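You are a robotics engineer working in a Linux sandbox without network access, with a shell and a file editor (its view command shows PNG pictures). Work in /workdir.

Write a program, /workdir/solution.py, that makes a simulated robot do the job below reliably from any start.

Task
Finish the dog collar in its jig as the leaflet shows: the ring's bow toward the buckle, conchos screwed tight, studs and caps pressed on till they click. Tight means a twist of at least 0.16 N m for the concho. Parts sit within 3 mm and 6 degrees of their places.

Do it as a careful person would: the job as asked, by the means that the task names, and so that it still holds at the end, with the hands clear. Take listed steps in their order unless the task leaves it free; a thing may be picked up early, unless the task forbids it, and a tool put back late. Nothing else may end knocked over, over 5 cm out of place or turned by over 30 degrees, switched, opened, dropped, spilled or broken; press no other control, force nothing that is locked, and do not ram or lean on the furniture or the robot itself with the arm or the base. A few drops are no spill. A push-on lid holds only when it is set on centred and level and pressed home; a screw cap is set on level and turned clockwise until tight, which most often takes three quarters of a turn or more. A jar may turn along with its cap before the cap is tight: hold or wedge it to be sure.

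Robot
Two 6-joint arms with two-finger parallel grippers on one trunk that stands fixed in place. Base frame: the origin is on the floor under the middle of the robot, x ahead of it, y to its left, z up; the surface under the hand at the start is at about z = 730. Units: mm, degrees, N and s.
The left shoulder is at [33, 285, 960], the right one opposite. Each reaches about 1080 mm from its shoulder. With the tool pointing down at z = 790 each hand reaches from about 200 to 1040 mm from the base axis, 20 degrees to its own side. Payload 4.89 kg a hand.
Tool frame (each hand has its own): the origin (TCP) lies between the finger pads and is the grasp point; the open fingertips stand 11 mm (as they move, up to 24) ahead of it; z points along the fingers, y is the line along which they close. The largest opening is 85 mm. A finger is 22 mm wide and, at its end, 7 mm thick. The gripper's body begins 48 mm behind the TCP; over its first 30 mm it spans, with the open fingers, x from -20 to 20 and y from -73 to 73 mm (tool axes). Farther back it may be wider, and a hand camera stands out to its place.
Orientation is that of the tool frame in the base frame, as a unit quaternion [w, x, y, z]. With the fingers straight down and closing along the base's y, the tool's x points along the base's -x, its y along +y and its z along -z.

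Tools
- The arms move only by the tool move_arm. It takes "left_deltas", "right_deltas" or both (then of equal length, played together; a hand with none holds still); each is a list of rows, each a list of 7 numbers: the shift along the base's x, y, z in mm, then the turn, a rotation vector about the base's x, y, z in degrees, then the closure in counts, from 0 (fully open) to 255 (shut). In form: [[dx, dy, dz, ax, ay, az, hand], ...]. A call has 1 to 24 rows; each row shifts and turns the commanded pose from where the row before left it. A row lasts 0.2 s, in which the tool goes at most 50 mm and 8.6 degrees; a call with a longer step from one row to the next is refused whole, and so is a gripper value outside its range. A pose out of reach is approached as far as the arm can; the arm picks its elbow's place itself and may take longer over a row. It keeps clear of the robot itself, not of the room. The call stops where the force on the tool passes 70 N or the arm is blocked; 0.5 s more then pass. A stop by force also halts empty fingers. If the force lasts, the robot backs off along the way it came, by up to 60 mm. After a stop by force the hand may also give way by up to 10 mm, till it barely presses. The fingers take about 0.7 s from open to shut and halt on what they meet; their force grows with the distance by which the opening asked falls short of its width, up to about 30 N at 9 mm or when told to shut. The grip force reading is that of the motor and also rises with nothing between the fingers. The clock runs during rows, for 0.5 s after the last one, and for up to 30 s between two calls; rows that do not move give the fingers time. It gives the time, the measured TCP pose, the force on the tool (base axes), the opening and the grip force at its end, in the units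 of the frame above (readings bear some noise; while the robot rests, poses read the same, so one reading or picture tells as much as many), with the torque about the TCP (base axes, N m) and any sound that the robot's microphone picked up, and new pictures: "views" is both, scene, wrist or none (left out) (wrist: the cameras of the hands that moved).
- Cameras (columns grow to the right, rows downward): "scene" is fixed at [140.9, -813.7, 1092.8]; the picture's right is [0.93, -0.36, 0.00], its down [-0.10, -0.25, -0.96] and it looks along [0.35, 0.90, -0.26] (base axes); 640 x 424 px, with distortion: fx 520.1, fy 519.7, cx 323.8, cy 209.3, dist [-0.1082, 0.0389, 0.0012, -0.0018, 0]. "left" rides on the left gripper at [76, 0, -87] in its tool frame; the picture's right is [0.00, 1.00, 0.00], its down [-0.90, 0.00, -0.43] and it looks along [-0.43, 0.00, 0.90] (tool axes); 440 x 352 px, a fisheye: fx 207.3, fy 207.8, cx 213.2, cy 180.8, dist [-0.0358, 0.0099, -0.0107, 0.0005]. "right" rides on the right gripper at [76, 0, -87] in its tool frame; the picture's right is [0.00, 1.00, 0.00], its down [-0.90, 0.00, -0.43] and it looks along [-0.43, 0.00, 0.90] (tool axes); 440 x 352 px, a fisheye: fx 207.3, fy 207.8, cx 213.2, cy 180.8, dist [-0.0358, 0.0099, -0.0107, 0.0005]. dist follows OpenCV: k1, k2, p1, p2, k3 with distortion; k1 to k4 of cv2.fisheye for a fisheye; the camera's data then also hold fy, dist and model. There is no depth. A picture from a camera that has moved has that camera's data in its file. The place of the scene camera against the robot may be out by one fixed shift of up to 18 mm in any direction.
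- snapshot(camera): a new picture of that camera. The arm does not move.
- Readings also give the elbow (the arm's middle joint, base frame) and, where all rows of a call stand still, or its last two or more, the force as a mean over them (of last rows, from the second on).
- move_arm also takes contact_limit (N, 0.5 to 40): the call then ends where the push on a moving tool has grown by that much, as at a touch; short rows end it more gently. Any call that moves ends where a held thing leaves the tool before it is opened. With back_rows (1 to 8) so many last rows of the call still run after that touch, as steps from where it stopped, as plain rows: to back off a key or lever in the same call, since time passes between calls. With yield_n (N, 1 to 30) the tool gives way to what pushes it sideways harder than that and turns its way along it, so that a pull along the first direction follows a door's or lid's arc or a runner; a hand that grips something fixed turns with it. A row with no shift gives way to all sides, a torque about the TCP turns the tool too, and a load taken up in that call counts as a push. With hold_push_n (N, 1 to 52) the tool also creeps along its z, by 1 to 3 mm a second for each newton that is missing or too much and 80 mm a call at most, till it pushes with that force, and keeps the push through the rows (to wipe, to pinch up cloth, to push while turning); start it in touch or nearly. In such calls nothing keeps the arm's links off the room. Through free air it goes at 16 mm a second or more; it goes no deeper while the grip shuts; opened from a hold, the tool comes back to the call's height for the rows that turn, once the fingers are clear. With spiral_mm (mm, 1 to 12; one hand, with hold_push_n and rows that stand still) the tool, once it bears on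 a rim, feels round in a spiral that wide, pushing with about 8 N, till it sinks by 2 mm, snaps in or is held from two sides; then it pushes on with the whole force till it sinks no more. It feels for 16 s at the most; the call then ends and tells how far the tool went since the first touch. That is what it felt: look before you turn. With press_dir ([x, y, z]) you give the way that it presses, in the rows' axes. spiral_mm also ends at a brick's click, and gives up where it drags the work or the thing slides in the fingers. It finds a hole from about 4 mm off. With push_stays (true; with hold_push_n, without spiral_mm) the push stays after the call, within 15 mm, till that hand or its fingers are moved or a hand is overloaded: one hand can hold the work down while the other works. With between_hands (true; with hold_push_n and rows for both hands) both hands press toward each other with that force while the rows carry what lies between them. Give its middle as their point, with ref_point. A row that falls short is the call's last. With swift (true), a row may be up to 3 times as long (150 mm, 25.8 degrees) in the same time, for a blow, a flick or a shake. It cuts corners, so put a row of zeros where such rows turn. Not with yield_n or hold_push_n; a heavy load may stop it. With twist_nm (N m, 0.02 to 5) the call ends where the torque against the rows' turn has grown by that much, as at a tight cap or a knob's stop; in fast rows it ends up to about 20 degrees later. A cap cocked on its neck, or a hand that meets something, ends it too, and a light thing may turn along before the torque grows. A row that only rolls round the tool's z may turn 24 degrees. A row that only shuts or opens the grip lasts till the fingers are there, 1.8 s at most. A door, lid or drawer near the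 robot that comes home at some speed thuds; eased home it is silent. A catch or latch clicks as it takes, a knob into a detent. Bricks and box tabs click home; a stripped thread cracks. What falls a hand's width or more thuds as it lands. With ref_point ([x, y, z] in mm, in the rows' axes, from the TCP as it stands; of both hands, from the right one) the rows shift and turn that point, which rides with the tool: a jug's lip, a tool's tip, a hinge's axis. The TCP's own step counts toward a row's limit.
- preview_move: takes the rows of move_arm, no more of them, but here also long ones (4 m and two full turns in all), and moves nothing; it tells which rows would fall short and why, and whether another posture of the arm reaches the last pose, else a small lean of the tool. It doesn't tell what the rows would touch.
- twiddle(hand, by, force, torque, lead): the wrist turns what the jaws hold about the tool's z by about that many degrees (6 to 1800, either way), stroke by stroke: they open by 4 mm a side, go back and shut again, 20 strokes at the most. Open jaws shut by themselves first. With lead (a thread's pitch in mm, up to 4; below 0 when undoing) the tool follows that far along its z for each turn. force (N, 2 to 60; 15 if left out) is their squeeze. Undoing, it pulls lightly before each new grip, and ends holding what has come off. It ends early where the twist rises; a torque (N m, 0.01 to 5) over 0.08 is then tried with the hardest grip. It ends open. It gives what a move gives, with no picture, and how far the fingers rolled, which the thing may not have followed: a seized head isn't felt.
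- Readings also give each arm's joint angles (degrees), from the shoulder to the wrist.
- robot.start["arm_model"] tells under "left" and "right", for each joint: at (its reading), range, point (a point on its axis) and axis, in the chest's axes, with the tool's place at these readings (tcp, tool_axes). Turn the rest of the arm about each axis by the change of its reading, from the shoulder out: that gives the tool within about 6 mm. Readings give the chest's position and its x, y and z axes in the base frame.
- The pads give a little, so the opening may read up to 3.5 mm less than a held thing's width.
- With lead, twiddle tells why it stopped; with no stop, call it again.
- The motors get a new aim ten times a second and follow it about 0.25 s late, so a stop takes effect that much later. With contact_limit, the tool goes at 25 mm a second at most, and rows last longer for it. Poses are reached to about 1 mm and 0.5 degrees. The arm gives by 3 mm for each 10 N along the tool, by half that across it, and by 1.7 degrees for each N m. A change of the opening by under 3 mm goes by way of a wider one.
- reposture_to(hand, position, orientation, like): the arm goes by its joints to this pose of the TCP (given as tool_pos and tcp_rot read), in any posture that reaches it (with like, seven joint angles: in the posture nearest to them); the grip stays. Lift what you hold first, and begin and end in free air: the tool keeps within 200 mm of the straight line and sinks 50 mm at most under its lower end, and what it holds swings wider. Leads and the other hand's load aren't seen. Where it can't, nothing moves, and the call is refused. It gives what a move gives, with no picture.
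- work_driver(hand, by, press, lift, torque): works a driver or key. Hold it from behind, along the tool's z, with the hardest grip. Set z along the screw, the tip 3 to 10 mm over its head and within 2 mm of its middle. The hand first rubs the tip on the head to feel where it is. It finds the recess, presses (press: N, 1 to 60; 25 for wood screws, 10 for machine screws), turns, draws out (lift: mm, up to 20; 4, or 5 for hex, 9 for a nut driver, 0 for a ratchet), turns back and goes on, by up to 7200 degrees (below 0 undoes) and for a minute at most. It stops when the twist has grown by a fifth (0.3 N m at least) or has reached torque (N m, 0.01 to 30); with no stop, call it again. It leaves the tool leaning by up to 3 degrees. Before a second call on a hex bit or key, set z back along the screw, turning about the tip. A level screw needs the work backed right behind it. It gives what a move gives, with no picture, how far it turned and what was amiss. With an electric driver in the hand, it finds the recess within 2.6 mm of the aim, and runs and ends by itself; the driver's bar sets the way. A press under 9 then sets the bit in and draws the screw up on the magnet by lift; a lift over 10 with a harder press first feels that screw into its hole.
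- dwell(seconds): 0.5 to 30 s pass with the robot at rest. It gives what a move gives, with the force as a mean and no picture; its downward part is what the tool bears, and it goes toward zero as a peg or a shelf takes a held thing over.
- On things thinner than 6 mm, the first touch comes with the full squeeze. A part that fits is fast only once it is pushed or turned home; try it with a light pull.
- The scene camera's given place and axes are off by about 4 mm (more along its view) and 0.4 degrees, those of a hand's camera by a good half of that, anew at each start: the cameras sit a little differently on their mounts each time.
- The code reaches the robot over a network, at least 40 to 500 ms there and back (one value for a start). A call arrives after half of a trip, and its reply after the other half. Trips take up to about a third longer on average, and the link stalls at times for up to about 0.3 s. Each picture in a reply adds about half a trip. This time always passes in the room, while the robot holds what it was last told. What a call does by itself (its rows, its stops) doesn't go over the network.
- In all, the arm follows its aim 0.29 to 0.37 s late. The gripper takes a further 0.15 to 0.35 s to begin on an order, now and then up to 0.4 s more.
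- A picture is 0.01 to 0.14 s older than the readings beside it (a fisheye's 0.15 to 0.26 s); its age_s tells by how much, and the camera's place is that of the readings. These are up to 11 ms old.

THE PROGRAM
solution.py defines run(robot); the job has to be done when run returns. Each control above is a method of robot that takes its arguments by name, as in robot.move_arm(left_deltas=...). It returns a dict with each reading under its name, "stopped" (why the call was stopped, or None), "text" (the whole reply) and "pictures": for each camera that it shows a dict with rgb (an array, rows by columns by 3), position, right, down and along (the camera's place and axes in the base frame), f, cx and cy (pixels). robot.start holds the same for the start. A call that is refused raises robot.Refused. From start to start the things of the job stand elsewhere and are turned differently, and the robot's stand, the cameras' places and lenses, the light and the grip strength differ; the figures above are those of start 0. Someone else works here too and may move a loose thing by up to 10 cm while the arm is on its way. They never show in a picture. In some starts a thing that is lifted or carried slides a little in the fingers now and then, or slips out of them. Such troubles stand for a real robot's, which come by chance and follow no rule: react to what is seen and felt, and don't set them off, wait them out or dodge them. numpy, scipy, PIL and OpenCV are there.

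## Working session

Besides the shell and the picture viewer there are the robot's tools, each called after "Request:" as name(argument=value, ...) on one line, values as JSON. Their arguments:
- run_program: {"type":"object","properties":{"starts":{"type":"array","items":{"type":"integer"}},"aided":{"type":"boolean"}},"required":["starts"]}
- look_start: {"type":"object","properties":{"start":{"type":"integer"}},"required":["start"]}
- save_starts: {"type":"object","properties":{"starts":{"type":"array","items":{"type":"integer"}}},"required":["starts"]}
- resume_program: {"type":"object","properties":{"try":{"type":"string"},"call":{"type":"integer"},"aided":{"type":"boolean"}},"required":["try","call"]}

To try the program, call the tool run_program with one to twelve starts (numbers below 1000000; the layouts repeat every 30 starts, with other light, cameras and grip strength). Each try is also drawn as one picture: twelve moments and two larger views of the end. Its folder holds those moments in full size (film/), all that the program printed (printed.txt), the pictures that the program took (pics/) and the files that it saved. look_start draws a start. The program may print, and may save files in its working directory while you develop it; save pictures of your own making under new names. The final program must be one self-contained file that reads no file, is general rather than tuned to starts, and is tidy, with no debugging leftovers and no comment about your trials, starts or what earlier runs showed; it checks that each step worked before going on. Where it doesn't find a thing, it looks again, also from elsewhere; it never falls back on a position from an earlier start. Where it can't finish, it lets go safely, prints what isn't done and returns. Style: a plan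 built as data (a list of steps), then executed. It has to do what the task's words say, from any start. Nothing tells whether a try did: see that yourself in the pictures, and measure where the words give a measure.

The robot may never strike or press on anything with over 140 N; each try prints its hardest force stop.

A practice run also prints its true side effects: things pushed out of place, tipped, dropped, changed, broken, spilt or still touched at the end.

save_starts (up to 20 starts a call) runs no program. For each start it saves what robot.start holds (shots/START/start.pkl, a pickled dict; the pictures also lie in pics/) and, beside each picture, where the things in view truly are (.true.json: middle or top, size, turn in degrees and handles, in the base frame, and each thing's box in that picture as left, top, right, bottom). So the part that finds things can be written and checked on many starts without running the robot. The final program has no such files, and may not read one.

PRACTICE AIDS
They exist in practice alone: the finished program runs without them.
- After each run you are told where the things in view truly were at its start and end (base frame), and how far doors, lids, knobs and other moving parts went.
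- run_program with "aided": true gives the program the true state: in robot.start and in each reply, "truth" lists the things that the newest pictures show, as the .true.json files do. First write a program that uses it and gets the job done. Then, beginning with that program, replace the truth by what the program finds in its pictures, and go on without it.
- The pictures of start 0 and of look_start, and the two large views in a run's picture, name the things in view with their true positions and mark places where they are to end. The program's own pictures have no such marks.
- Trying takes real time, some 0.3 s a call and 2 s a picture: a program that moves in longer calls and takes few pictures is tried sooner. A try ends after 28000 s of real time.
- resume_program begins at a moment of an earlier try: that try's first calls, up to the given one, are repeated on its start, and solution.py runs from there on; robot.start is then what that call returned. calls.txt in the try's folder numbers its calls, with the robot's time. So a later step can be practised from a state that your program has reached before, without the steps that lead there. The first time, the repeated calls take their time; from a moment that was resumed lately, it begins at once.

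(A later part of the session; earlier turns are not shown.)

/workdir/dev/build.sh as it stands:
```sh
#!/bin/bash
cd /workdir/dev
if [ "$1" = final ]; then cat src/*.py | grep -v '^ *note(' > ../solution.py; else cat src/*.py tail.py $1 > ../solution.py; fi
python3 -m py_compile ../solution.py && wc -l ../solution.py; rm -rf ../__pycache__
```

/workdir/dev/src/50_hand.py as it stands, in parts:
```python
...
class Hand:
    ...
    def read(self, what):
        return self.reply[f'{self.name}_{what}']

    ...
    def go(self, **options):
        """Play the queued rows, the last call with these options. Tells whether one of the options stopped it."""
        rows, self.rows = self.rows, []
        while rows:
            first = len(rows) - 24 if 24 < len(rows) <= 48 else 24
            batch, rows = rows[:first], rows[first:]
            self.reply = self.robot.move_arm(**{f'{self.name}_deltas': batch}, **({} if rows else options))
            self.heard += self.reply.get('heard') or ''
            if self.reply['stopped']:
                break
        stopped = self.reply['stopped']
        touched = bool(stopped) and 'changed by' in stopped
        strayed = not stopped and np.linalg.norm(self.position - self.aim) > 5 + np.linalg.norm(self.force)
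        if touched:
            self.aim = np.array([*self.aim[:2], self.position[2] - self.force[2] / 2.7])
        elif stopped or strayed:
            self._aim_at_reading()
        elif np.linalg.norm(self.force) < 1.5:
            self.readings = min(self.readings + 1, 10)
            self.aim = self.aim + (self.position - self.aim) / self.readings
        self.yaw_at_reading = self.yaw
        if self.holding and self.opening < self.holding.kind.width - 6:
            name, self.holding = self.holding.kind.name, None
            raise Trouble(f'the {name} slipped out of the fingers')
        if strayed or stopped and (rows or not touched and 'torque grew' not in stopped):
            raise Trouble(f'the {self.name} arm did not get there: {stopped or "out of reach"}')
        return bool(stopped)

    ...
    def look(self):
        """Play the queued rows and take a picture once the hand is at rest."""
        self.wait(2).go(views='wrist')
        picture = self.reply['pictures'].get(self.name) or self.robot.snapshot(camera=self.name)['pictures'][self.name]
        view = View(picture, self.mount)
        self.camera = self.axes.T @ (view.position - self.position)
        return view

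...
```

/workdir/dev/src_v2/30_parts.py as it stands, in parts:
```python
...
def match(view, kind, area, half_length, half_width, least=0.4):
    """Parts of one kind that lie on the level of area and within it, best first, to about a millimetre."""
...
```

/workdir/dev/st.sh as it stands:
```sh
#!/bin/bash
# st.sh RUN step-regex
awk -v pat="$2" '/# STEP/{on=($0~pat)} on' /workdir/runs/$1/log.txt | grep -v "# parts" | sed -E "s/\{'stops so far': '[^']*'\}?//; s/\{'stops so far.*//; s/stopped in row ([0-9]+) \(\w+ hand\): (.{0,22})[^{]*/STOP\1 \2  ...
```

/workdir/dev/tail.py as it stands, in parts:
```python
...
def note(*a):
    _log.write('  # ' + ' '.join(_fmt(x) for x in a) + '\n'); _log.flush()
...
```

Request:
run_program(starts=[225,261,279,296,311,323,334,350])

```text
start 225: the program ran to its end; ended at 805 s after 272 calls; force stops 0; side effects: none; picture: runs/024_start225/film.png
truly, at the start (base frame, mm): dee ring middle [390.0, 281.0, 755.0], turned -90.0 degrees; ring keeper middle [320.0, 276.0, 757.0], turned -90.0 degrees; leather rosette middle [390.0, -4.0, 754.0], turned -90.0 degrees; leather rosette middle [390.0, -74.0, 754.0], turned -90.0 degrees; leather rosette middle [390.0, -144.0, 754.0], turned -90.0 degrees; rivet cap middle [390.0, 206.0, 757.0], turned -90.0 degrees; rivet cap middle [320.0, 206.0, 757.0], turned -90.0 degrees; cone stud middle [390.0, 136.0, 759.0], turned -90.0 degrees; cone stud middle [320.0, 136.0, 759.0], turned -90.0 degrees; cone stud middle [390.0, 66.0, 759.0], turned -90.0 degrees; cone stud middle [320.0, 66.0, 759.0], turned -90.0 degrees; concho middle [320.0, -4.0, 758.0], turned -90.0 degrees; concho middle [320.0, -74.0, 758.0], turned -90.0 degrees; concho middle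 [320.0, -144.0, 758.0], turned -90.0 degrees; turquoise stud middle [390.0, -214.0, 758.0], turned -90.0 degrees; turquoise stud middle [320.0, -214.0, 758.0], turned -90.0 degrees
truly, at the end (base frame, mm): dee ring middle [486.0, 217.0, 764.0], turned -92.0 degrees; ring keeper middle [486.0, 201.0, 765.0], turned -90.0 degrees; leather rosette middle [485.0, 91.0, 763.0], turned -90.0 degrees; leather rosette middle [485.0, -8.0, 763.0], turned -91.0 degrees; leather rosette middle [485.0, -109.0, 763.0], turned -90.0 degrees; rivet cap middle [485.0, 217.0, 770.0], turned -90.0 degrees; rivet cap middle [485.0, 186.0, 769.0], turned -90.0 degrees; cone stud middle [485.0, 155.0, 768.0], turned -89.0 degrees; cone stud middle [485.0, 27.0, 768.0], turned -90.0 degrees; cone stud middle [485.0, -45.0, 768.0], turned -90.0 degrees; cone stud middle [485.0, -173.0, 768.0], turned -90.0 degrees; concho middle [485.0, 91.0, 770.0], turned -100.0 degrees; concho middle [485.0, -9.0, 770.0], turned -96.0 degrees; concho middle [485.0, -109.0, 770.0], turned -97.0 degrees; turquoise stud middle [485.0, 127.0, 767.0], turned -89.0 degrees; turquoise stud middle [485.0, 55.0, 767.0], turned -90.0 degrees
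The collar is finished.

start 261: the program ran to its end; ended at 591 s after 210 calls; force stops 0; side effects: none; picture: runs/024_start261/film.png
truly, at the start (base frame, mm): dee ring middle [440.0, 381.0, 755.0], turned -90.0 degrees; ring keeper middle [370.0, 376.0, 757.0], turned -90.0 degrees; leather rosette middle [440.0, 96.0, 754.0], turned -90.0 degrees; leather rosette middle [440.0, 26.0, 754.0], turned -90.0 degrees; leather rosette middle [440.0, -44.0, 754.0], turned -90.0 degrees; rivet cap middle [440.0, 306.0, 757.0], turned -90.0 degrees; rivet cap middle [370.0, 306.0, 757.0], turned -90.0 degrees; cone stud middle [440.0, 236.0, 759.0], turned -90.0 degrees; cone stud middle [370.0, 236.0, 759.0], turned -90.0 degrees; cone stud middle [440.0, 166.0, 759.0], turned -90.0 degrees; cone stud middle [370.0, 166.0, 759.0], turned -90.0 degrees; concho middle [370.0, 96.0, 758.0], turned -90.0 degrees; concho middle [370.0, 26.0, 758.0], turned -90.0 degrees; concho middle [370.0, -44.0, 758.0], turned -90.0 degrees; turquoise stud middle [440.0, -114.0, 758.0], turned -90.0 degrees; turquoise stud middle [370.0, -114.0, 758.0], turned -90.0 degrees
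truly, at the end (base frame, mm): dee ring middle [535.0, 319.0, 764.0], turned -92.0 degrees; ring keeper middle [536.0, 303.0, 765.0], turned -90.0 degrees; leather rosette middle [536.0, 193.0, 763.0], turned -90.0 degrees; leather rosette middle [536.0, 93.0, 763.0], turned -90.0 degrees; leather rosette middle [536.0, -7.0, 763.0], turned -90.0 degrees; rivet cap middle [535.0, 319.0, 769.0], turned -90.0 degrees; rivet cap middle [535.0, 288.0, 769.0], turned -90.0 degrees; cone stud middle [535.0, 257.0, 768.0], turned -89.0 degrees; cone stud middle [535.0, 129.0, 768.0], turned -90.0 degrees; cone stud middle [535.0, 57.0, 768.0], turned -90.0 degrees; cone stud middle [535.0, -71.0, 768.0], turned -90.0 degrees; concho middle [535.0, 193.0, 770.0], turned -104.0 degrees; concho middle [535.0, 93.0, 770.0], turned -108.0 degrees; concho middle [535.0, -7.0, 770.0], turned -103.0 degrees; turquoise stud middle [535.0, 229.0, 767.0], turned -89.0 degrees; turquoise stud middle [535.0, 157.0, 767.0], turned -90.0 degrees
The collar is finished.

start 279: the program ran to its end; ended at 718 s after 259 calls; force stops 0; side effects: none; picture: runs/024_start279/film.png
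truly, at the start (base frame, mm): dee ring middle [390.0, 181.0, 755.0], turned -90.0 degrees; ring keeper middle [320.0, 176.0, 757.0], turned -90.0 degrees; leather rosette middle [390.0, -104.0, 754.0], turned -90.0 degrees; leather rosette middle [390.0, -174.0, 754.0], turned -90.0 degrees; leather rosette middle [390.0, -244.0, 754.0], turned -90.0 degrees; rivet cap middle [390.0, 106.0, 757.0], turned -90.0 degrees; rivet cap middle [320.0, 106.0, 757.0], turned -90.0 degrees; cone stud middle [390.0, 36.0, 759.0], turned -90.0 degrees; cone stud middle [320.0, 36.0, 759.0], turned -90.0 degrees; cone stud middle [390.0, -34.0, 759.0], turned -90.0 degrees; cone stud middle [320.0, -34.0, 759.0], turned -90.0 degrees; concho middle [320.0, -104.0, 758.0], turned -90.0 degrees; concho middle [320.0, -174.0, 758.0], turned -90.0 degrees; concho middle [320.0, -244.0, 758.0], turned -90.0 degrees; turquoise stud middle [390.0, -314.0, 758.0], turned -90.0 degrees; turquoise stud middle [320.0, -314.0, 758.0], turned -90.0 degrees
truly, at the end (base frame, mm): dee ring middle [486.0, 123.0, 764.0], turned -92.0 degrees; ring keeper middle [485.0, 106.0, 765.0], turned -90.0 degrees; leather rosette middle [486.0, -4.0, 763.0], turned -90.0 degrees; leather rosette middle [485.0, -104.0, 763.0], turned -110.0 degrees; leather rosette middle [486.0, -204.0, 763.0], turned -91.0 degrees; rivet cap middle [485.0, 90.0, 769.0], turned -90.0 degrees; rivet cap middle [485.0, 121.0, 769.0], turned -91.0 degrees; cone stud middle [485.0, 60.0, 768.0], turned -89.0 degrees; cone stud middle [320.0, 36.0, 759.0], turned -90.0 degrees; cone stud middle [390.0, -34.0, 759.0], turned -90.0 degrees; cone stud middle [320.0, -34.0, 759.0], turned -90.0 degrees; concho middle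 [485.0, -4.0, 770.0], turned -106.0 degrees; concho middle [485.0, -104.0, 770.0], turned -105.0 degrees; concho middle [485.0, -204.0, 770.0], turned -103.0 degrees; turquoise stud middle [390.0, -314.0, 758.0], turned -90.0 degrees; turquoise stud middle [320.0, -314.0, 758.0], turned -90.0 degrees
cone at +164 mm: the place for the cone at +164 mm is not to be made out
cone at +164 mm: the place for the cone at +164 mm is not to be made out
cone at +36 mm: the cone is not where it was seen
cone at +36 mm: the place for the cone at +36 mm is not to be made out
cone at +36 mm: the cone is not where it was seen
cone at +36 mm: the cone is not where it was seen
cone at +36 mm: the place for the cone at +36 mm is not to be made out
cone at +36 mm: the cone is not where it was seen
cone at +36 mm: the cone is not where it was seen
Stopped: gave up on the cone at +36 mm. Not done: cone at +36 mm, cone at -36 mm, cone at -164 mm, stone at +136 mm, stone at +64 mm, stone at -64 mm, stone at -136 mm

start 296: the program ran to its end; ended at 659 s after 251 calls; force stops 0; side effects: none; picture: runs/024_start296/film.png
truly, at the start (base frame, mm): dee ring middle [440.0, 231.0, 755.0], turned -90.0 degrees; ring keeper middle [370.0, 226.0, 757.0], turned -90.0 degrees; leather rosette middle [440.0, -54.0, 754.0], turned -90.0 degrees; leather rosette middle [440.0, -124.0, 754.0], turned -90.0 degrees; leather rosette middle [440.0, -194.0, 754.0], turned -90.0 degrees; rivet cap middle [440.0, 156.0, 757.0], turned -90.0 degrees; rivet cap middle [370.0, 156.0, 757.0], turned -90.0 degrees; cone stud middle [440.0, 86.0, 759.0], turned -90.0 degrees; cone stud middle [370.0, 86.0, 759.0], turned -90.0 degrees; cone stud middle [440.0, 16.0, 759.0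], turned -90.0 degrees; cone stud middle [370.0, 16.0, 759.0], turned -90.0 degrees; concho middle [370.0, -54.0, 758.0], turned -90.0 degrees; concho middle [370.0, -124.0, 758.0], turned -90.0 degrees; concho middle [370.0, -194.0, 758.0], turned -90.0 degrees; turquoise stud middle [440.0, -264.0, 758.0], turned -90.0 degrees; turquoise stud middle [370.0, -264.0, 758.0], turned -90.0 degrees
truly, at the end (base frame, mm): dee ring middle [535.0, 170.0, 764.0], turned -91.0 degrees; ring keeper middle [535.0, 154.0, 765.0], turned -90.0 degrees; leather rosette middle [535.0, 44.0, 763.0], turned -90.0 degrees; leather rosette middle [536.0, -56.0, 763.0], turned -89.0 degrees; leather rosette middle [535.0, -156.0, 763.0], turned -90.0 degrees; rivet cap middle [535.0, 139.0, 769.0], turned -89.0 degrees; rivet cap middle [535.0, 170.0, 769.0], turned -90.0 degrees; cone stud middle [535.0, -20.0, 768.0], turned -90.0 degrees; cone stud middle [535.0, 108.0, 768.0], turned -90.0 degrees; concho middle [535.0, 44.0, 770.0], turned -104.0 degrees; concho middle [535.0, -56.0, 770.0], turned -103.0 degrees; concho middle [535.0, -156.0, 770.0], turned -105.0 degrees; turquoise stud middle [535.0, 8.0, 767.0], turned -89.0 degrees; turquoise stud middle [535.0, 80.0, 767.0], turned -90.0 degrees; collar strap middle [536.0, -46.0, 763.0], turned -90.0 degrees; dog collar work board middle [475.0, -54.0, 746.0], turned -90.0 degrees
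cone at -164 mm: the cone at -164 mm does not go over its post
The collar is finished.

start 311: the program ran to its end; ended at 611 s after 208 calls; force stops 0; side effects: none; picture: runs/024_start311/film.png
truly, at the start (base frame, mm): dee ring middle [390.0, 381.0, 755.0], turned -90.0 degrees; ring keeper middle [320.0, 376.0, 757.0], turned -90.0 degrees; leather rosette middle [390.0, 96.0, 754.0], turned -90.0 degrees; leather rosette middle [390.0, 26.0, 754.0], turned -90.0 degrees; leather rosette middle [390.0, -44.0, 754.0], turned -90.0 degrees; rivet cap middle [390.0, 306.0, 757.0], turned -90.0 degrees; rivet cap middle [320.0, 306.0, 757.0], turned -90.0 degrees; cone stud middle [390.0, 236.0, 759.0], turned -90.0 degrees; cone stud middle [320.0, 236.0, 759.0], turned -90.0 degrees; cone stud middle [390.0, 166.0, 759.0], turned -90.0 degrees; cone stud middle [320.0, 166.0, 759.0], turned -90.0 degrees; concho middle [320.0, 96.0, 758.0], turned -90.0 degrees; concho middle [320.0, 26.0, 758.0], turned -90.0 degrees; concho middle [320.0, -44.0, 758.0], turned -90.0 degrees; turquoise stud middle [390.0, -114.0, 758.0], turned -90.0 degrees; turquoise stud middle [320.0, -114.0, 758.0], turned -90.0 degrees
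truly, at the end (base frame, mm): dee ring middle [484.0, 321.0, 764.0], turned -89.0 degrees; ring keeper middle [485.0, 305.0, 765.0], turned -89.0 degrees; leather rosette middle [485.0, 195.0, 763.0], turned -90.0 degrees; leather rosette middle [484.0, 95.0, 763.0], turned -90.0 degrees; leather rosette middle [485.0, -5.0, 763.0], turned -90.0 degrees; rivet cap middle [485.0, 289.0, 769.0], turned -90.0 degrees; rivet cap middle [485.0, 320.0, 769.0], turned -90.0 degrees; cone stud middle [485.0, 259.0, 768.0], turned -89.0 degrees; cone stud middle [485.0, 131.0, 768.0], turned -89.0 degrees; cone stud middle [485.0, 59.0, 768.0], turned -89.0 degrees; cone stud middle [485.0, -69.0, 768.0], turned -86.0 degrees; concho middle [485.0, 195.0, 770.0], turned -110.0 degrees; concho middle [485.0, 95.0, 770.0], turned -100.0 degrees; concho middle [485.0, -5.0, 770.0], turned -108.0 degrees; turquoise stud middle [485.0, 159.0, 767.0], turned -89.0 degrees; turquoise stud middle [485.0, 231.0, 767.0], turned -89.0 degrees
The collar is finished.

start 323: the program ran to its end; ended at 598 s after 215 calls; force stops 0; side effects: none; picture: runs/024_start323/film.png
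truly, at the start (base frame, mm): dee ring middle [440.0, 281.0, 755.0], turned -90.0 degrees; ring keeper middle [370.0, 276.0, 757.0], turned -90.0 degrees; leather rosette middle [440.0, -4.0, 754.0], turned -90.0 degrees; leather rosette middle [440.0, -74.0, 754.0], turned -90.0 degrees; leather rosette middle [440.0, -144.0, 754.0], turned -90.0 degrees; rivet cap middle [440.0, 206.0, 757.0], turned -90.0 degrees; rivet cap middle [370.0, 206.0, 757.0], turned -90.0 degrees; cone stud middle [440.0, 136.0, 759.0], turned -90.0 degrees; cone stud middle [370.0, 136.0, 759.0], turned -90.0 degrees; cone stud middle [440.0, 66.0, 759.0], turned -90.0 degrees; cone stud middle [370.0, 66.0, 759.0], turned -90.0 degrees; concho middle [370.0, -4.0, 758.0], turned -90.0 degrees; concho middle [370.0, -74.0, 758.0], turned -90.0 degrees; concho middle [370.0, -144.0, 758.0], turned -90.0 degrees; turquoise stud middle [440.0, -214.0, 758.0], turned -90.0 degrees; turquoise stud middle [370.0, -214.0, 758.0], turned -90.0 degrees
truly, at the end (base frame, mm): dee ring middle [536.0, 220.0, 764.0], turned -92.0 degrees; ring keeper middle [535.0, 203.0, 765.0], turned -90.0 degrees; leather rosette middle [535.0, 93.0, 763.0], turned -91.0 degrees; leather rosette middle [535.0, -7.0, 763.0], turned -90.0 degrees; leather rosette middle [535.0, -107.0, 763.0], turned -91.0 degrees; rivet cap middle [535.0, 218.0, 769.0], turned -90.0 degrees; rivet cap middle [535.0, 187.0, 769.0], turned -90.0 degrees; cone stud middle [440.0, 136.0, 759.0], turned -90.0 degrees; cone stud middle [370.0, 136.0, 759.0], turned -90.0 degrees; cone stud middle [440.0, 66.0, 759.0], turned -90.0 degrees; cone stud middle [370.0, 66.0, 759.0], turned -90.0 degrees; concho middle [535.0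, 93.0, 770.0], turned -111.0 degrees; concho middle [535.0, -7.0, 770.0], turned -106.0 degrees; concho middle [535.0, -107.0, 770.0], turned -101.0 degrees; turquoise stud middle [440.0, -214.0, 758.0], turned -90.0 degrees; turquoise stud middle [370.0, -214.0, 758.0], turned -90.0 degrees
cone at +164 mm: the place for the cone at +164 mm is not to be made out
cone at +164 mm: the place for the cone at +164 mm is not to be made out
cone at +164 mm: the place for the cone at +164 mm is not to be made out
cone at +164 mm: the place for the cone at +164 mm is not to be made out
cone at +164 mm: the place for the cone at +164 mm is not to be made out
cone at +164 mm: the place for the cone at +164 mm is not to be made out
cone at +164 mm: the place for the cone at +164 mm is not to be made out
Stopped: gave up on the cone at +164 mm. Not done: cone at +164 mm, cone at +36 mm, cone at -36 mm, cone at -164 mm, stone at +136 mm, stone at +64 mm, stone at -64 mm, stone at -136 mm

start 334: the program ran to its end; ended at 629 s after 218 calls; force stops 0; side effects: none; picture: runs/024_start334/film.png
truly, at the start (base frame, mm): dee ring middle [340.0, 281.0, 755.0], turned -90.0 degrees; ring keeper middle [270.0, 276.0, 757.0], turned -90.0 degrees; leather rosette middle [340.0, -4.0, 754.0], turned -90.0 degrees; leather rosette middle [340.0, -74.0, 754.0], turned -90.0 degrees; leather rosette middle [340.0, -144.0, 754.0], turned -90.0 degrees; rivet cap middle [340.0, 206.0, 757.0], turned -90.0 degrees; rivet cap middle [270.0, 206.0, 757.0], turned -90.0 degrees; cone stud middle [340.0, 136.0, 759.0], turned -90.0 degrees; cone stud middle [270.0, 136.0, 759.0], turned -90.0 degrees; cone stud middle [340.0, 66.0, 759.0], turned -90.0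 degrees; cone stud middle [270.0, 66.0, 759.0], turned -90.0 degrees; concho middle [270.0, -4.0, 758.0], turned -90.0 degrees; concho middle [270.0, -74.0, 758.0], turned -90.0 degrees; concho middle [270.0, -144.0, 758.0], turned -90.0 degrees; turquoise stud middle [340.0, -214.0, 758.0], turned -90.0 degrees; turquoise stud middle [270.0, -214.0, 758.0], turned -90.0 degrees
truly, at the end (base frame, mm): dee ring middle [438.0, 224.0, 764.0], turned -92.0 degrees; ring keeper middle [435.0, 207.0, 765.0], turned -91.0 degrees; leather rosette middle [436.0, 96.0, 763.0], turned -90.0 degrees; leather rosette middle [435.0, -3.0, 763.0], turned -88.0 degrees; leather rosette middle [435.0, -103.0, 763.0], turned -90.0 degrees; rivet cap middle [436.0, 191.0, 769.0], turned -90.0 degrees; rivet cap middle [436.0, 222.0, 769.0], turned -90.0 degrees; cone stud middle [340.0, 136.0, 759.0], turned -90.0 degrees; cone stud middle [270.0, 136.0, 759.0], turned -90.0 degrees; cone stud middle [340.0, 66.0, 759.0], turned -90.0 degrees; cone stud middle [270.0, 66.0, 759.0], turned -90.0 degrees; concho middle [435.0, 97.0, 770.0], turned -103.0 degrees; concho middle [435.0, -3.0, 770.0], turned -103.0 degrees; concho middle [435.0, -103.0, 770.0], turned -102.0 degrees; turquoise stud middle [340.0, -214.0, 758.0], turned -90.0 degrees; turquoise stud middle [270.0, -214.0, 758.0], turned -90.0 degrees
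concho at -100 mm: the concho is not where it was seen
cone at +164 mm: the place for the cone at +164 mm is not to be made out
cone at +164 mm: the place for the cone at +164 mm is not to be made out
cone at +164 mm: the place for the cone at +164 mm is not to be made out
cone at +164 mm: the place for the cone at +164 mm is not to be made out
cone at +164 mm: the place for the cone at +164 mm is not to be made out
cone at +164 mm: the place for the cone at +164 mm is not to be made out
cone at +164 mm: the place for the cone at +164 mm is not to be made out
Stopped: gave up on the cone at +164 mm. Not done: cone at +164 mm, cone at +36 mm, cone at -36 mm, cone at -164 mm, stone at +136 mm, stone at +64 mm, stone at -64 mm, stone at -136 mm

start 350: the program ran to its end; ended at 697 s after 243 calls; force stops 0; side effects: none; picture: runs/024_start350/film.png
truly, at the start (base frame, mm): dee ring middle [340.0, 231.0, 755.0], turned -90.0 degrees; ring keeper middle [270.0, 226.0, 757.0], turned -90.0 degrees; leather rosette middle [340.0, -54.0, 754.0], turned -90.0 degrees; leather rosette middle [340.0, -124.0, 754.0], turned -90.0 degrees; leather rosette middle [340.0, -194.0, 754.0], turned -90.0 degrees; rivet cap middle [340.0, 156.0, 757.0], turned -90.0 degrees; rivet cap middle [270.0, 156.0, 757.0], turned -90.0 degrees; cone stud middle [340.0, 86.0, 759.0], turned -90.0 degrees; cone stud middle [270.0, 86.0, 759.0], turned -90.0 degrees; cone stud middle [340.0, 16.0, 759.0], turned -90.0 degrees; cone stud middle [270.0, 16.0, 759.0], turned -90.0 degrees; concho middle [270.0, -54.0, 758.0], turned -90.0 degrees; concho middle [270.0, -124.0, 758.0], turned -90.0 degrees; concho middle [270.0, -194.0, 758.0], turned -90.0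 degrees; turquoise stud middle [340.0, -264.0, 758.0], turned -90.0 degrees; turquoise stud middle [270.0, -264.0, 758.0], turned -90.0 degrees
truly, at the end (base frame, mm): dee ring middle [435.0, 170.0, 764.0], turned -92.0 degrees; ring keeper middle [434.0, 154.0, 765.0], turned -90.0 degrees; leather rosette middle [435.0, 44.0, 763.0], turned -90.0 degrees; leather rosette middle [435.0, -56.0, 763.0], turned -90.0 degrees; leather rosette middle [435.0, -156.0, 763.0], turned -91.0 degrees; rivet cap middle [435.0, 139.0, 769.0], turned -90.0 degrees; rivet cap middle [435.0, 170.0, 768.0], turned -90.0 degrees; cone stud middle [435.0, 108.0, 768.0], turned -87.0 degrees; cone stud middle [435.0, -20.0, 768.0], turned -89.0 degrees; cone stud middle [435.0, -220.0, 768.0], turned -89.0 degrees; cone stud middle [435.0, -92.0, 768.0], turned -88.0 degrees; concho middle [435.0, 44.0, 770.0], turned -105.0 degrees; concho middle [435.0, -56.0, 770.0], turned -103.0 degrees; concho middle [435.0, -156.0, 770.0], turned -109.0 degrees; turquoise stud middle [435.0, 80.0, 767.0], turned -87.0 degrees; turquoise stud middle [435.0, 8.0, 767.0], turned -90.0 degrees
The collar is finished.
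```

```bash
cd /workdir; dev/st.sh 024_start323 "concho at -100" | tail -14; dev/st.sh 024_start323 "cone at .164" | head -30; grep -h twists runs/024*/log.txt | cut -c1-120
```

```text
141 386.3 l screw_tight n14 {'twist_nm': 0.15} p[535.2 -107.6 789.6] e[163.0 -0.2 0.3] F[4.0 -1.2 0.1] w24.8 
142 390.9 l screw_tight/grip_concho/settle n17 p[534.1 -106.7 789.7] e[127.6 0.0 -0.0] w34.8 
143 392.5 l screw_tight/grip_concho n1 p[534.2 -106.6 789.8] e[127.5 0.0 -0.0] w24.9 
144 396.0 l screw_tight n14 {'twist_nm': 0.15} p[534.1 -106.4 789.7] e[163.0 0.0 -0.1] w24.9 
145 400.6 l screw_tight/grip_concho/settle n17 p[534.3 -106.2 790.0] e[127.6 0.1 0.2] w34.6 
146 402.2 l screw_tight/grip_concho n1 p[534.4 -106.2 790.0] e[127.6 0.1 0.2] w24.8 
147 405.7 l screw_tight n14 {'twist_nm': 0.15} p[533.8 -107.5 789.4] e[162.8 0.0 -0.0] w24.8 
148 410.3 l screw_tight/grip_concho/settle n17 p[534.2 -106.7 790.5] e[127.5 0.1 0.1] w34.8 
149 411.7 l screw_tight/grip_concho n1 p[534.3 -106.7 790.6] e[127.5 0.1 0.1] w24.9 
150 413.5 l screw_tight n14 {'twist_nm': 0.15} p[534.6 -106.9 790.4] e[19.2 -0.2 -0.1] w24.9 STOP7 the torque grew by the {'stopped in row 7 (left han
151 414.7 l screw_tight n2 p[535.3 -107.1 790.4] e[20.3 -0.2 -0.1] w24.9 
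152 415.9 l screw_tight n2 p[535.3 -107.1 790.4] e[13.4 -0.3 -0.2] w24.9 
153 417.0 l screw_tight n2 p[535.2 -107.1 790.3] e[6.5 -0.2 -0.1] w24.9 
 # twists [0.00 0.16 0.23 0.31]
 # STEP cone at +164 mm
154 422.7 l locate_place/look n22 p[535.4 80.8 814.5] e[-82.5 0.1 0.1] w33.5 PIC33
 # fit_strap <535.45 -7.27 761.53 h89.8>
155 424.9 l locate_place/look n3 p[535.4 80.8 814.5] e[-82.5 0.1 0.1] w33.5 PIC34
 # fit_strap <535.41 -7.32 761.53 h89.8>
156 427.3 l locate_place/look n4 p[535.2 85.1 814.5] e[-82.5 0.1 0.1] w33.5 PIC35
 # fit_strap <535.75 -7.26 761.53 h90.0>
157 429.8 l locate_place/look n5 p[534.3 76.3 815.8] e[-82.5 0.1 0.1] w33.5 PIC36
 # fit_strap <535.41 -7.86 761.53 h89.8>
 # TROUBLE the place for the cone at +164 mm is not to be made out
158 432.0 l clear_hand n1 p[534.3 76.3 815.7] e[-82.5 0.1 0.1] w42.9 
159 433.6 l look n4 p[535.4 81.1 815.7] e[-82.5 0.1 0.1] w42.9 PIC37
160 437.0 l survey/look n13 p[489.2 143.8 859.5] e[7.7 0.0 0.2] w42.9 PIC38
161 440.6 l survey/look n14 p[490.2 -156.7 859.2] e[7.6 0.0 0.2] w42.9 PIC39
162 445.5 l locate_place/look n18 p[536.0 81.1 813.9] e[-82.5 -0.1 -0.1] w42.9 PIC40
 # fit_strap <535.07 -7.60 761.53 h89.8>
163 447.7 l locate_place/look n3 p[535.0 81.0 813.9] e[-82.5 -0.1 -0.1] w42.9 PIC41
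 # fit_strap <535.42 -7.53 761.53 h89.8>
164 450.0 l locate_place/look n4 p[534.9 86.0 814.8] e[-82.5 -0.1 -0.1] w42.9 PIC42
 # fit_strap <535.65 -7.36 761.53 h89.8>
165 452.6 l locate_place/look n5 p[535.3 76.1 814.8] e[-82.5 -0.1 -0.1] w42.9 PIC43
 # fit_strap <534.98 -7.22 761.53 h89.8>
 # TROUBLE the place for the cone at +164 mm is not to be made out
166 454.8 l clear_hand n1 p[535.3 76.2 814.8] e[-82.5 -0.1 -0.1] w51.7 
167 456.4 l look n4 p[535.4 81.3 814.9] e[-82.5 -0.1 -0.1] w51.7 PIC44
168 460.1 l survey/overview/look n14 p[420.2 -0.4 1050.5] e[7.8 0.2 0.1] w51.7 PIC45
 # find_strap <532.00 -4.50 761.53 h90.0>
169 463.8 l survey/look n14 p[545.5 165.3 860.3] e[7.8 -0.1 -0.1] w51.7 PIC46
170 466.9 l survey/look n11 p[545.1 -6.9 861.0] e[7.8 -0.1 -0.1] w51.7 PIC47
171 469.9 l survey/look n11 p[546.0 -176.2 860.2] e[7.8 -0.1 -0.1] w51.7 PIC48
  # twists [0.00 0.20 0.26 0.22 0.11 0.05 -0.01 0.14 0.19 0.14 0.11 0.04 0.09]
  # twists [0.00 0.14 0.18 0.23 0.16 0.10 0.04 0.00 0.27 0.20 0.09 0.05 0.01]
  # twists [0.00 0.15 0.24 0.17 0.14 0.06 0.02 0.15 0.21 0.19 0.11 0.06 0.05]
  # twists [0.00 0.19 0.26 0.30]
  # twists [0.00 0.08 0.12 0.16 0.16 0.21 0.26 0.29 0.20 0.11 0.05 0.08 0.35]
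  # twists [0.00 0.18 0.18 0.34]
  # twists [0.00 0.13 0.20 0.28 0.30]
  # twists [0.00 0.16 0.26 0.36]
  # twists [0.00 0.08 0.14 0.22 0.26 0.38]
  # twists [0.00 0.22 0.24 0.28 0.22 0.14 0.08 0.01 0.31]
  # twists [0.00 0.12 0.21 0.29 0.27 0.25 0.13 0.06 0.04 0.26 0.24 0.18 0.08]
  # twists [0.00 0.18 0.21 0.29 0.26 0.19 0.14 0.06 0.15 0.25 0.19 0.09 0.11]
  # twists [0.00 0.20 0.29 0.38]
  # twists [0.00 0.08 0.14 0.18 0.22 0.30]
  # twists [0.00 0.15 0.21 0.27 0.35]
  # twists [0.00 0.05 0.11 0.15 0.24 0.27 0.29 0.42]
  # twists [0.00 0.18 0.23 0.27 0.32]
  # twists [0.00 0.16 0.23 0.31]
  # twists [0.00 0.11 0.10 0.09 0.18 0.30]
  # twists [0.00 0.24 0.27 0.33]
  # twists [0.00 0.17 0.27 0.33]
  # twists [0.00 0.21 0.19 0.32]
  # twists [0.00 0.16 0.23 0.31]
  # twists [0.00 0.04 0.10 0.11 0.18 0.21 0.28 0.42]
```

```bash
cd /workdir/dev; python3 - <<'E'
p='src/50_hand.py'; s=open(p).read()
s=s.replace("""        if touched:
            self.aim = np.array""","""        askew = np.degrees(Rotation.from_matrix(self.axes @ self.aim_axes.T).magnitude())
        if touched:
            self.aim = np.array""")
s=s.replace("elif stopped or strayed:\n","elif stopped or strayed or askew > 1.8:\n")
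s=s.replace("""        elif np.linalg.norm(self.force) < 1.5:
""","""            note('resync', askew) if not stopped else 0
        elif np.linalg.norm(self.force) < 1.5:
""")
open(p,'w').write(s)
E
./build.sh; cd ..; python3 - <<'E'
import re,glob,numpy as np
# orientation error at looks, per run
for f in sorted(glob.glob('runs/02[34]*/log.txt')):
    e=[[float(x) for x in m.groups()] for m in (re.search(r'locate.*look.* e\[(\S+), (\S+), (\S+)\]',l) for l in open(f)) if m]
    e=np.array(e); y=(e[:,0]+45)%90-45
    print(f[5:17],len(e),'yaw',np.round(np.percentile(y,[0,50,100]),1),'tilt',np.round(np.abs(e[:,1:]).max(0),1))
E
```

```text
1194 ../solution.py
023_start137 43 yaw [-0.5 -0.1  0.2] tilt [0.5 0.2]
023_start187 44 yaw [-0.6  0.  22.4] tilt [0.3 0.3]
023_start199 42 yaw [-0.5 -0.2  0.4] tilt [0.8 0.4]
023_start201 49 yaw [-0.2  0.   0.6] tilt [0.3 0.5]
023_start214 42 yaw [-0.2  0.2  0.8] tilt [0.4 0.2]
023_start225 48 yaw [-14.5   0.    1. ] tilt [0.4 0.5]
023_start238 43 yaw [-0.4 -0.2  0.3] tilt [0.4 0.3]
023_start249 44 yaw [-0.4  0.2  0.5] tilt [0.3 0.2]
024_start225 42 yaw [-0.6  0.4  3. ] tilt [0.3 0.3]
024_start261 42 yaw [-0.2  0.5  2.2] tilt [0.7 0.2]
024_start279 62 yaw [-0.5  5.3 38.8] tilt [0.3 0.2]
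024_start296 44 yaw [-0.2  0.5  2.3] tilt [0.4 0.3]
024_start311 44 yaw [-0.2  1.3  2.6] tilt [0.4 0.2]
024_start323 54 yaw [-0.2  7.5  7.9] tilt [0.2 0.6]
024_start334 58 yaw [-0.2  4.7  9.2] tilt [0.3 0.3]
024_start350 44 yaw [-45.    0.1  30.4] tilt [0.3 0.3]
```

```bash
cd /workdir; dev/st.sh 024_start334 "concho at -100" | head -24; dev/st.sh 024_start296 "cone at -164" | grep -E "#|pick|look" | head -40
```

```text
 # STEP concho at -100 mm
124 360.3 l locate_place/look n21 p[432.3 -177.7 814.2] e[-85.4 0.1 0.1] w33.8 PIC30
 # fit_strap <436.11 -3.22 761.42 h89.8>
125 366.1 l locate/look n21 p[273.5 -68.6 815.1] e[94.5 0.2 -0.0] w33.8 PIC31
 # pinpoint <271.19 -143.83 752.62 h90.0>
126 367.6 l locate/look n3 p[272.7 -69.5 814.3] e[94.5 0.2 -0.0] w33.8 PIC32
 # pinpoint <271.14 -143.72 752.62 h90.0>
127 369.1 l locate/look n3 p[272.7 -69.5 814.4] e[94.5 0.2 -0.0] w33.8 PIC33
 # pinpoint <271.09 -143.75 752.62 h90.0>
 # TROUBLE the concho is not where it was seen
128 370.5 l clear_hand n1 p[272.7 -69.5 814.3] e[94.5 0.2 -0.0] w42.8 
129 375.5 l look n21 p[433.9 -177.6 814.0] e[-85.4 0.1 -0.1] w42.8 PIC34
130 379.4 l survey/look n15 p[389.2 146.2 860.7] e[4.7 -0.0 -0.2] w42.8 PIC35
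131 383.0 l survey/look n14 p[387.8 -153.6 860.7] e[4.7 -0.0 -0.2] w42.8 PIC36
132 386.9 l locate_place/look n13 p[432.6 -176.5 813.9] e[-85.2 0.3 -0.0] w42.8 PIC37
 # fit_strap <435.99 -3.13 761.42 h89.8>
133 392.8 l locate/look n21 p[273.4 -69.8 813.7] e[94.5 -0.2 0.0] w42.8 PIC38
 # pinpoint <271.05 -143.92 752.62 h90.0>
134 394.2 l locate/look n3 p[272.6 -69.6 813.6] e[94.5 -0.2 0.0] w42.8 PIC39
 # pinpoint <271.06 -143.82 752.62 h90.0>
135 398.9 l bring/pick/feel_down n19 p[270.9 -142.5 791.2] e[-85.5 0.2 -0.0] w36.0 
136 400.9 l bring/pick/feel_down n6 {cl4} p[271.7 -143.2 778.1] e[-85.5 0.2 -0.0] w36.0 
137 402.5 l bring/pick n1 p[271.0 -143.1 778.3] e[-85.5 0.4 -0.1] w25.0 
 # origin [-0.69 0.19 25.68]
 # STEP cone at -164 mm
181 466.6 l locate_place/look n17 p[532.6 -294.8 814.9] e[-89.0 0.2 -0.0] w21.7 PIC38
 # fit_strap <535.68 -56.45 761.75 h89.9>
182 470.8 l locate/look n13 p[438.1 -58.7 814.8] e[-89.0 0.2 -0.0] w21.7 PIC39
 # pinpoint <440.28 15.74 752.95 h90.0>
183 473.5 l bring/pick/feel_down n9 p[440.5 16.3 794.0] e[-88.7 0.2 -0.1] w23.6 
184 475.6 l bring/pick/feel_down n7 {cl4} p[440.4 15.8 778.6] e[-88.7 0.2 -0.1] w23.6 
185 477.1 l bring/pick n1 p[440.4 15.8 778.6] e[-88.7 0.2 -0.1] w12.3 
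 # origin [-0.02 -0.01 25.65]
 # lowered 3.50 [0.39 0.24]
 # lowered 4.60 [-1.00 -0.66]
 # lowered 4.20 [-0.61 0.44]
 # lowered 3.60 [0.69 -0.05]
 # lowered 3.40 [0.49 -0.46]
 # lowered 4.30 [1.86 0.31]
 # lowered 4.50 [-1.91 0.54]
 # lowered 3.40 [0.39 0.54]
 # TROUBLE the cone at -164 mm does not go over its post
208 521.3 l look n9 p[533.0 -296.1 814.2] e[-88.7 0.2 -0.1] w21.7 PIC40
209 525.7 l survey/look n18 p[489.9 95.0 859.3] e[1.1 -0.3 0.0] w21.7 PIC41
210 529.3 l survey/look n14 p[491.0 -204.6 859.6] e[1.1 -0.2 -0.2] w21.7 PIC42
211 533.3 l locate_place/look n15 p[534.0 -296.5 814.8] e[-88.9 0.2 -0.2] w21.7 PIC43
 # fit_strap <535.16 -56.23 761.75 h90.1>
212 536.4 l locate/look n8 p[477.7 -310.4 815.1] e[-88.9 0.2 -0.2] w21.7 PIC44
 # pinpoint <475.31 -235.17 752.95 h90.0>
213 538.6 l bring/pick/feel_down n7 p[475.7 -234.6 805.0] e[-88.9 0.2 -0.2] w0.0 
214 542.3 l bring/pick/feel_down n22 {cl3} p[475.9 -235.1 781.7] e[-88.9 0.2 -0.2] w0.0 STOP16 the force on the tool {'stopped in row 16 (left hand)':
 # felt -0.20
215 544.8 l bring/pick/feel_down n9 p[475.4 -234.8 785.6] e[-88.9 0.2 -0.3] w23.1 
216 546.9 l bring/pick/feel_down n7 {cl4} p[475.8 -234.7 770.6] e[-88.9 0.2 -0.3] w23.1 
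217 548.2 l bring/pick n1 p[475.8 -234.7 770.6] e[-88.9 0.2 -0.3] w12.3 
 # origin [-0.31 -0.42 25.85]
 # lowered -1.10 [-0.13 0.23]
```

```bash
cd /workdir; python3 - <<'E'
import re,glob,numpy as np,collections
seqs=collections.defaultdict(list)
for f in sorted(glob.glob('runs/02[234]*/log.txt')):
    cur=None
    for l in open(f):
        m=re.match(r'\s*# STEP (.*) at (\S+)',l)
        if m: kind=m.group(1); name=f[9:17]+m.group(2)
        if '# origin' in l: cur=[]; seqs[kind].append((name,cur))
        m=re.match(r'\s*# lowered (\S+) \[(\S+) (\S+)\]',l)
        if m: cur.append(tuple(map(float,m.groups())))
for k,v in seqs.items():
    v=[x for x in v if x[1]]
    last=np.array([s[-1] for n,s in v])
    print(k,len(v),'last height',np.round(np.percentile(last[:,0],[0,5,25,50,75,95,100]),1),'probes',collections.Counter(len(s) for n,s in v))
    for n,s in v:
        if len(s)>1: print('   ',n,' '.join('%.1f(%.1f,%.1f)'%x for x in s))
E
```

```text
ring 24 last height [1.4 1.7 2.2 2.7 2.9 3.4 3.8] probes Counter({1: 24})
keeper 24 last height [0.  0.1 0.7 1.  1.4 5.9 5.9] probes Counter({1: 18, 2: 4, 3: 2})
    start152+210 6.8(0.2,-0.2) 6.1(-0.3,0.7) 1.1(-0.3,-0.0)
    start187+210 6.6(0.0,0.3) 6.7(-1.0,-0.5) 1.4(1.0,-0.2)
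    start249+210 6.2(-0.1,0.0) 5.9(0.6,0.0)
    start296+210 6.2(-0.1,-0.0) 5.9(0.5,-0.2)
    start323+210 6.7(-0.3,-1.1) 5.8(-0.2,0.4)
    start350+210 6.3(-0.7,-0.6) 0.2(0.3,0.2)
rivet cap 50 last height [3.3 3.6 3.8 4.  4.2 5.6 6.6] probes Counter({1: 46, 2: 2, 8: 1, 4: 1})
    start137+225.5 6.6(-0.3,-0.7) 3.7(1.5,0.6)
    start201+225.5 6.5(-0.3,-0.1) 6.5(0.7,-0.2) 6.6(-1.7,0.1) 6.6(-0.3,-0.4) 6.4(-0.1,0.3) 6.4(1.8,1.5) 6.5(0.7,1.3) 6.6(2.1,-0.3)
    start201+225.5 6.3(0.2,-1.0) 6.4(0.1,0.1) 6.2(-0.3,-0.2) 6.0(2.1,0.3)
    start214+194.5 6.6(-1.1,-1.1) 3.8(0.1,0.1)
rosette 71 last height [1.  1.5 2.3 3.  6.4 6.7 7. ] probes Counter({1: 68, 2: 3})
    start140+0 7.5(-1.1,-0.7) 6.7(0.5,0.2)
    start165+0 7.7(-0.4,-0.5) 7.0(0.5,0.4)
    start225+100 7.6(-0.6,1.5) 1.5(-0.1,-0.0)
concho 69 last height [2.9 4.3 4.5 4.6 5.  6.7 7. ] probes Counter({1: 64, 2: 3, 4: 1, 3: 1})
    start152+100 7.5(-0.4,-0.8) 5.8(0.9,0.7)
    start152-100 7.1(-0.0,-0.2) 4.6(1.0,0.3)
    start165+0 7.4(0.4,-0.3) 7.1(-1.6,0.5) 7.1(-0.5,0.3) 5.7(0.7,1.2)
    start238+0 7.3(0.6,-1.2) 4.4(-0.0,1.0)
    start279-100 7.3(1.4,-0.6) 7.2(0.5,-1.0) 4.4(-1.0,0.2)
cone 82 last height [-1.1 -0.7 -0.5 -0.2  1.1  2.4  3.4] probes Counter({1: 77, 2: 4, 8: 1})
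    start152-36 3.1(-0.9,0.4) 1.0(0.2,1.1)
    start137+36 3.4(0.1,-0.8) 2.6(-0.5,0.5)
    start201+36 3.4(-1.2,-2.1) 0.5(0.0,0.3)
    start279+164 3.2(0.9,-0.9) 0.3(0.3,0.6)
    start296-164 3.5(0.4,0.2) 4.6(-1.0,-0.7) 4.2(-0.6,0.4) 3.6(0.7,-0.1) 3.4(0.5,-0.5) 4.3(1.9,0.3) 4.5(-1.9,0.5) 3.4(0.4,0.5)
stone 80 last height [-1.  -0.7 -0.5 -0.3  0.8  2.3  2.7] probes Counter({1: 76, 2: 3, 3: 1})
    start137-64 3.5(-1.2,-0.7) -0.6(0.4,0.9)
    start187-64 3.2(-0.2,-0.4) -0.4(0.8,0.8)
    start199+136 3.2(-0.2,-0.8) -0.6(-0.5,1.2)
    start201+64 3.6(-0.6,-0.9) 3.3(0.8,-0.0) 2.4(-0.7,0.8)
```

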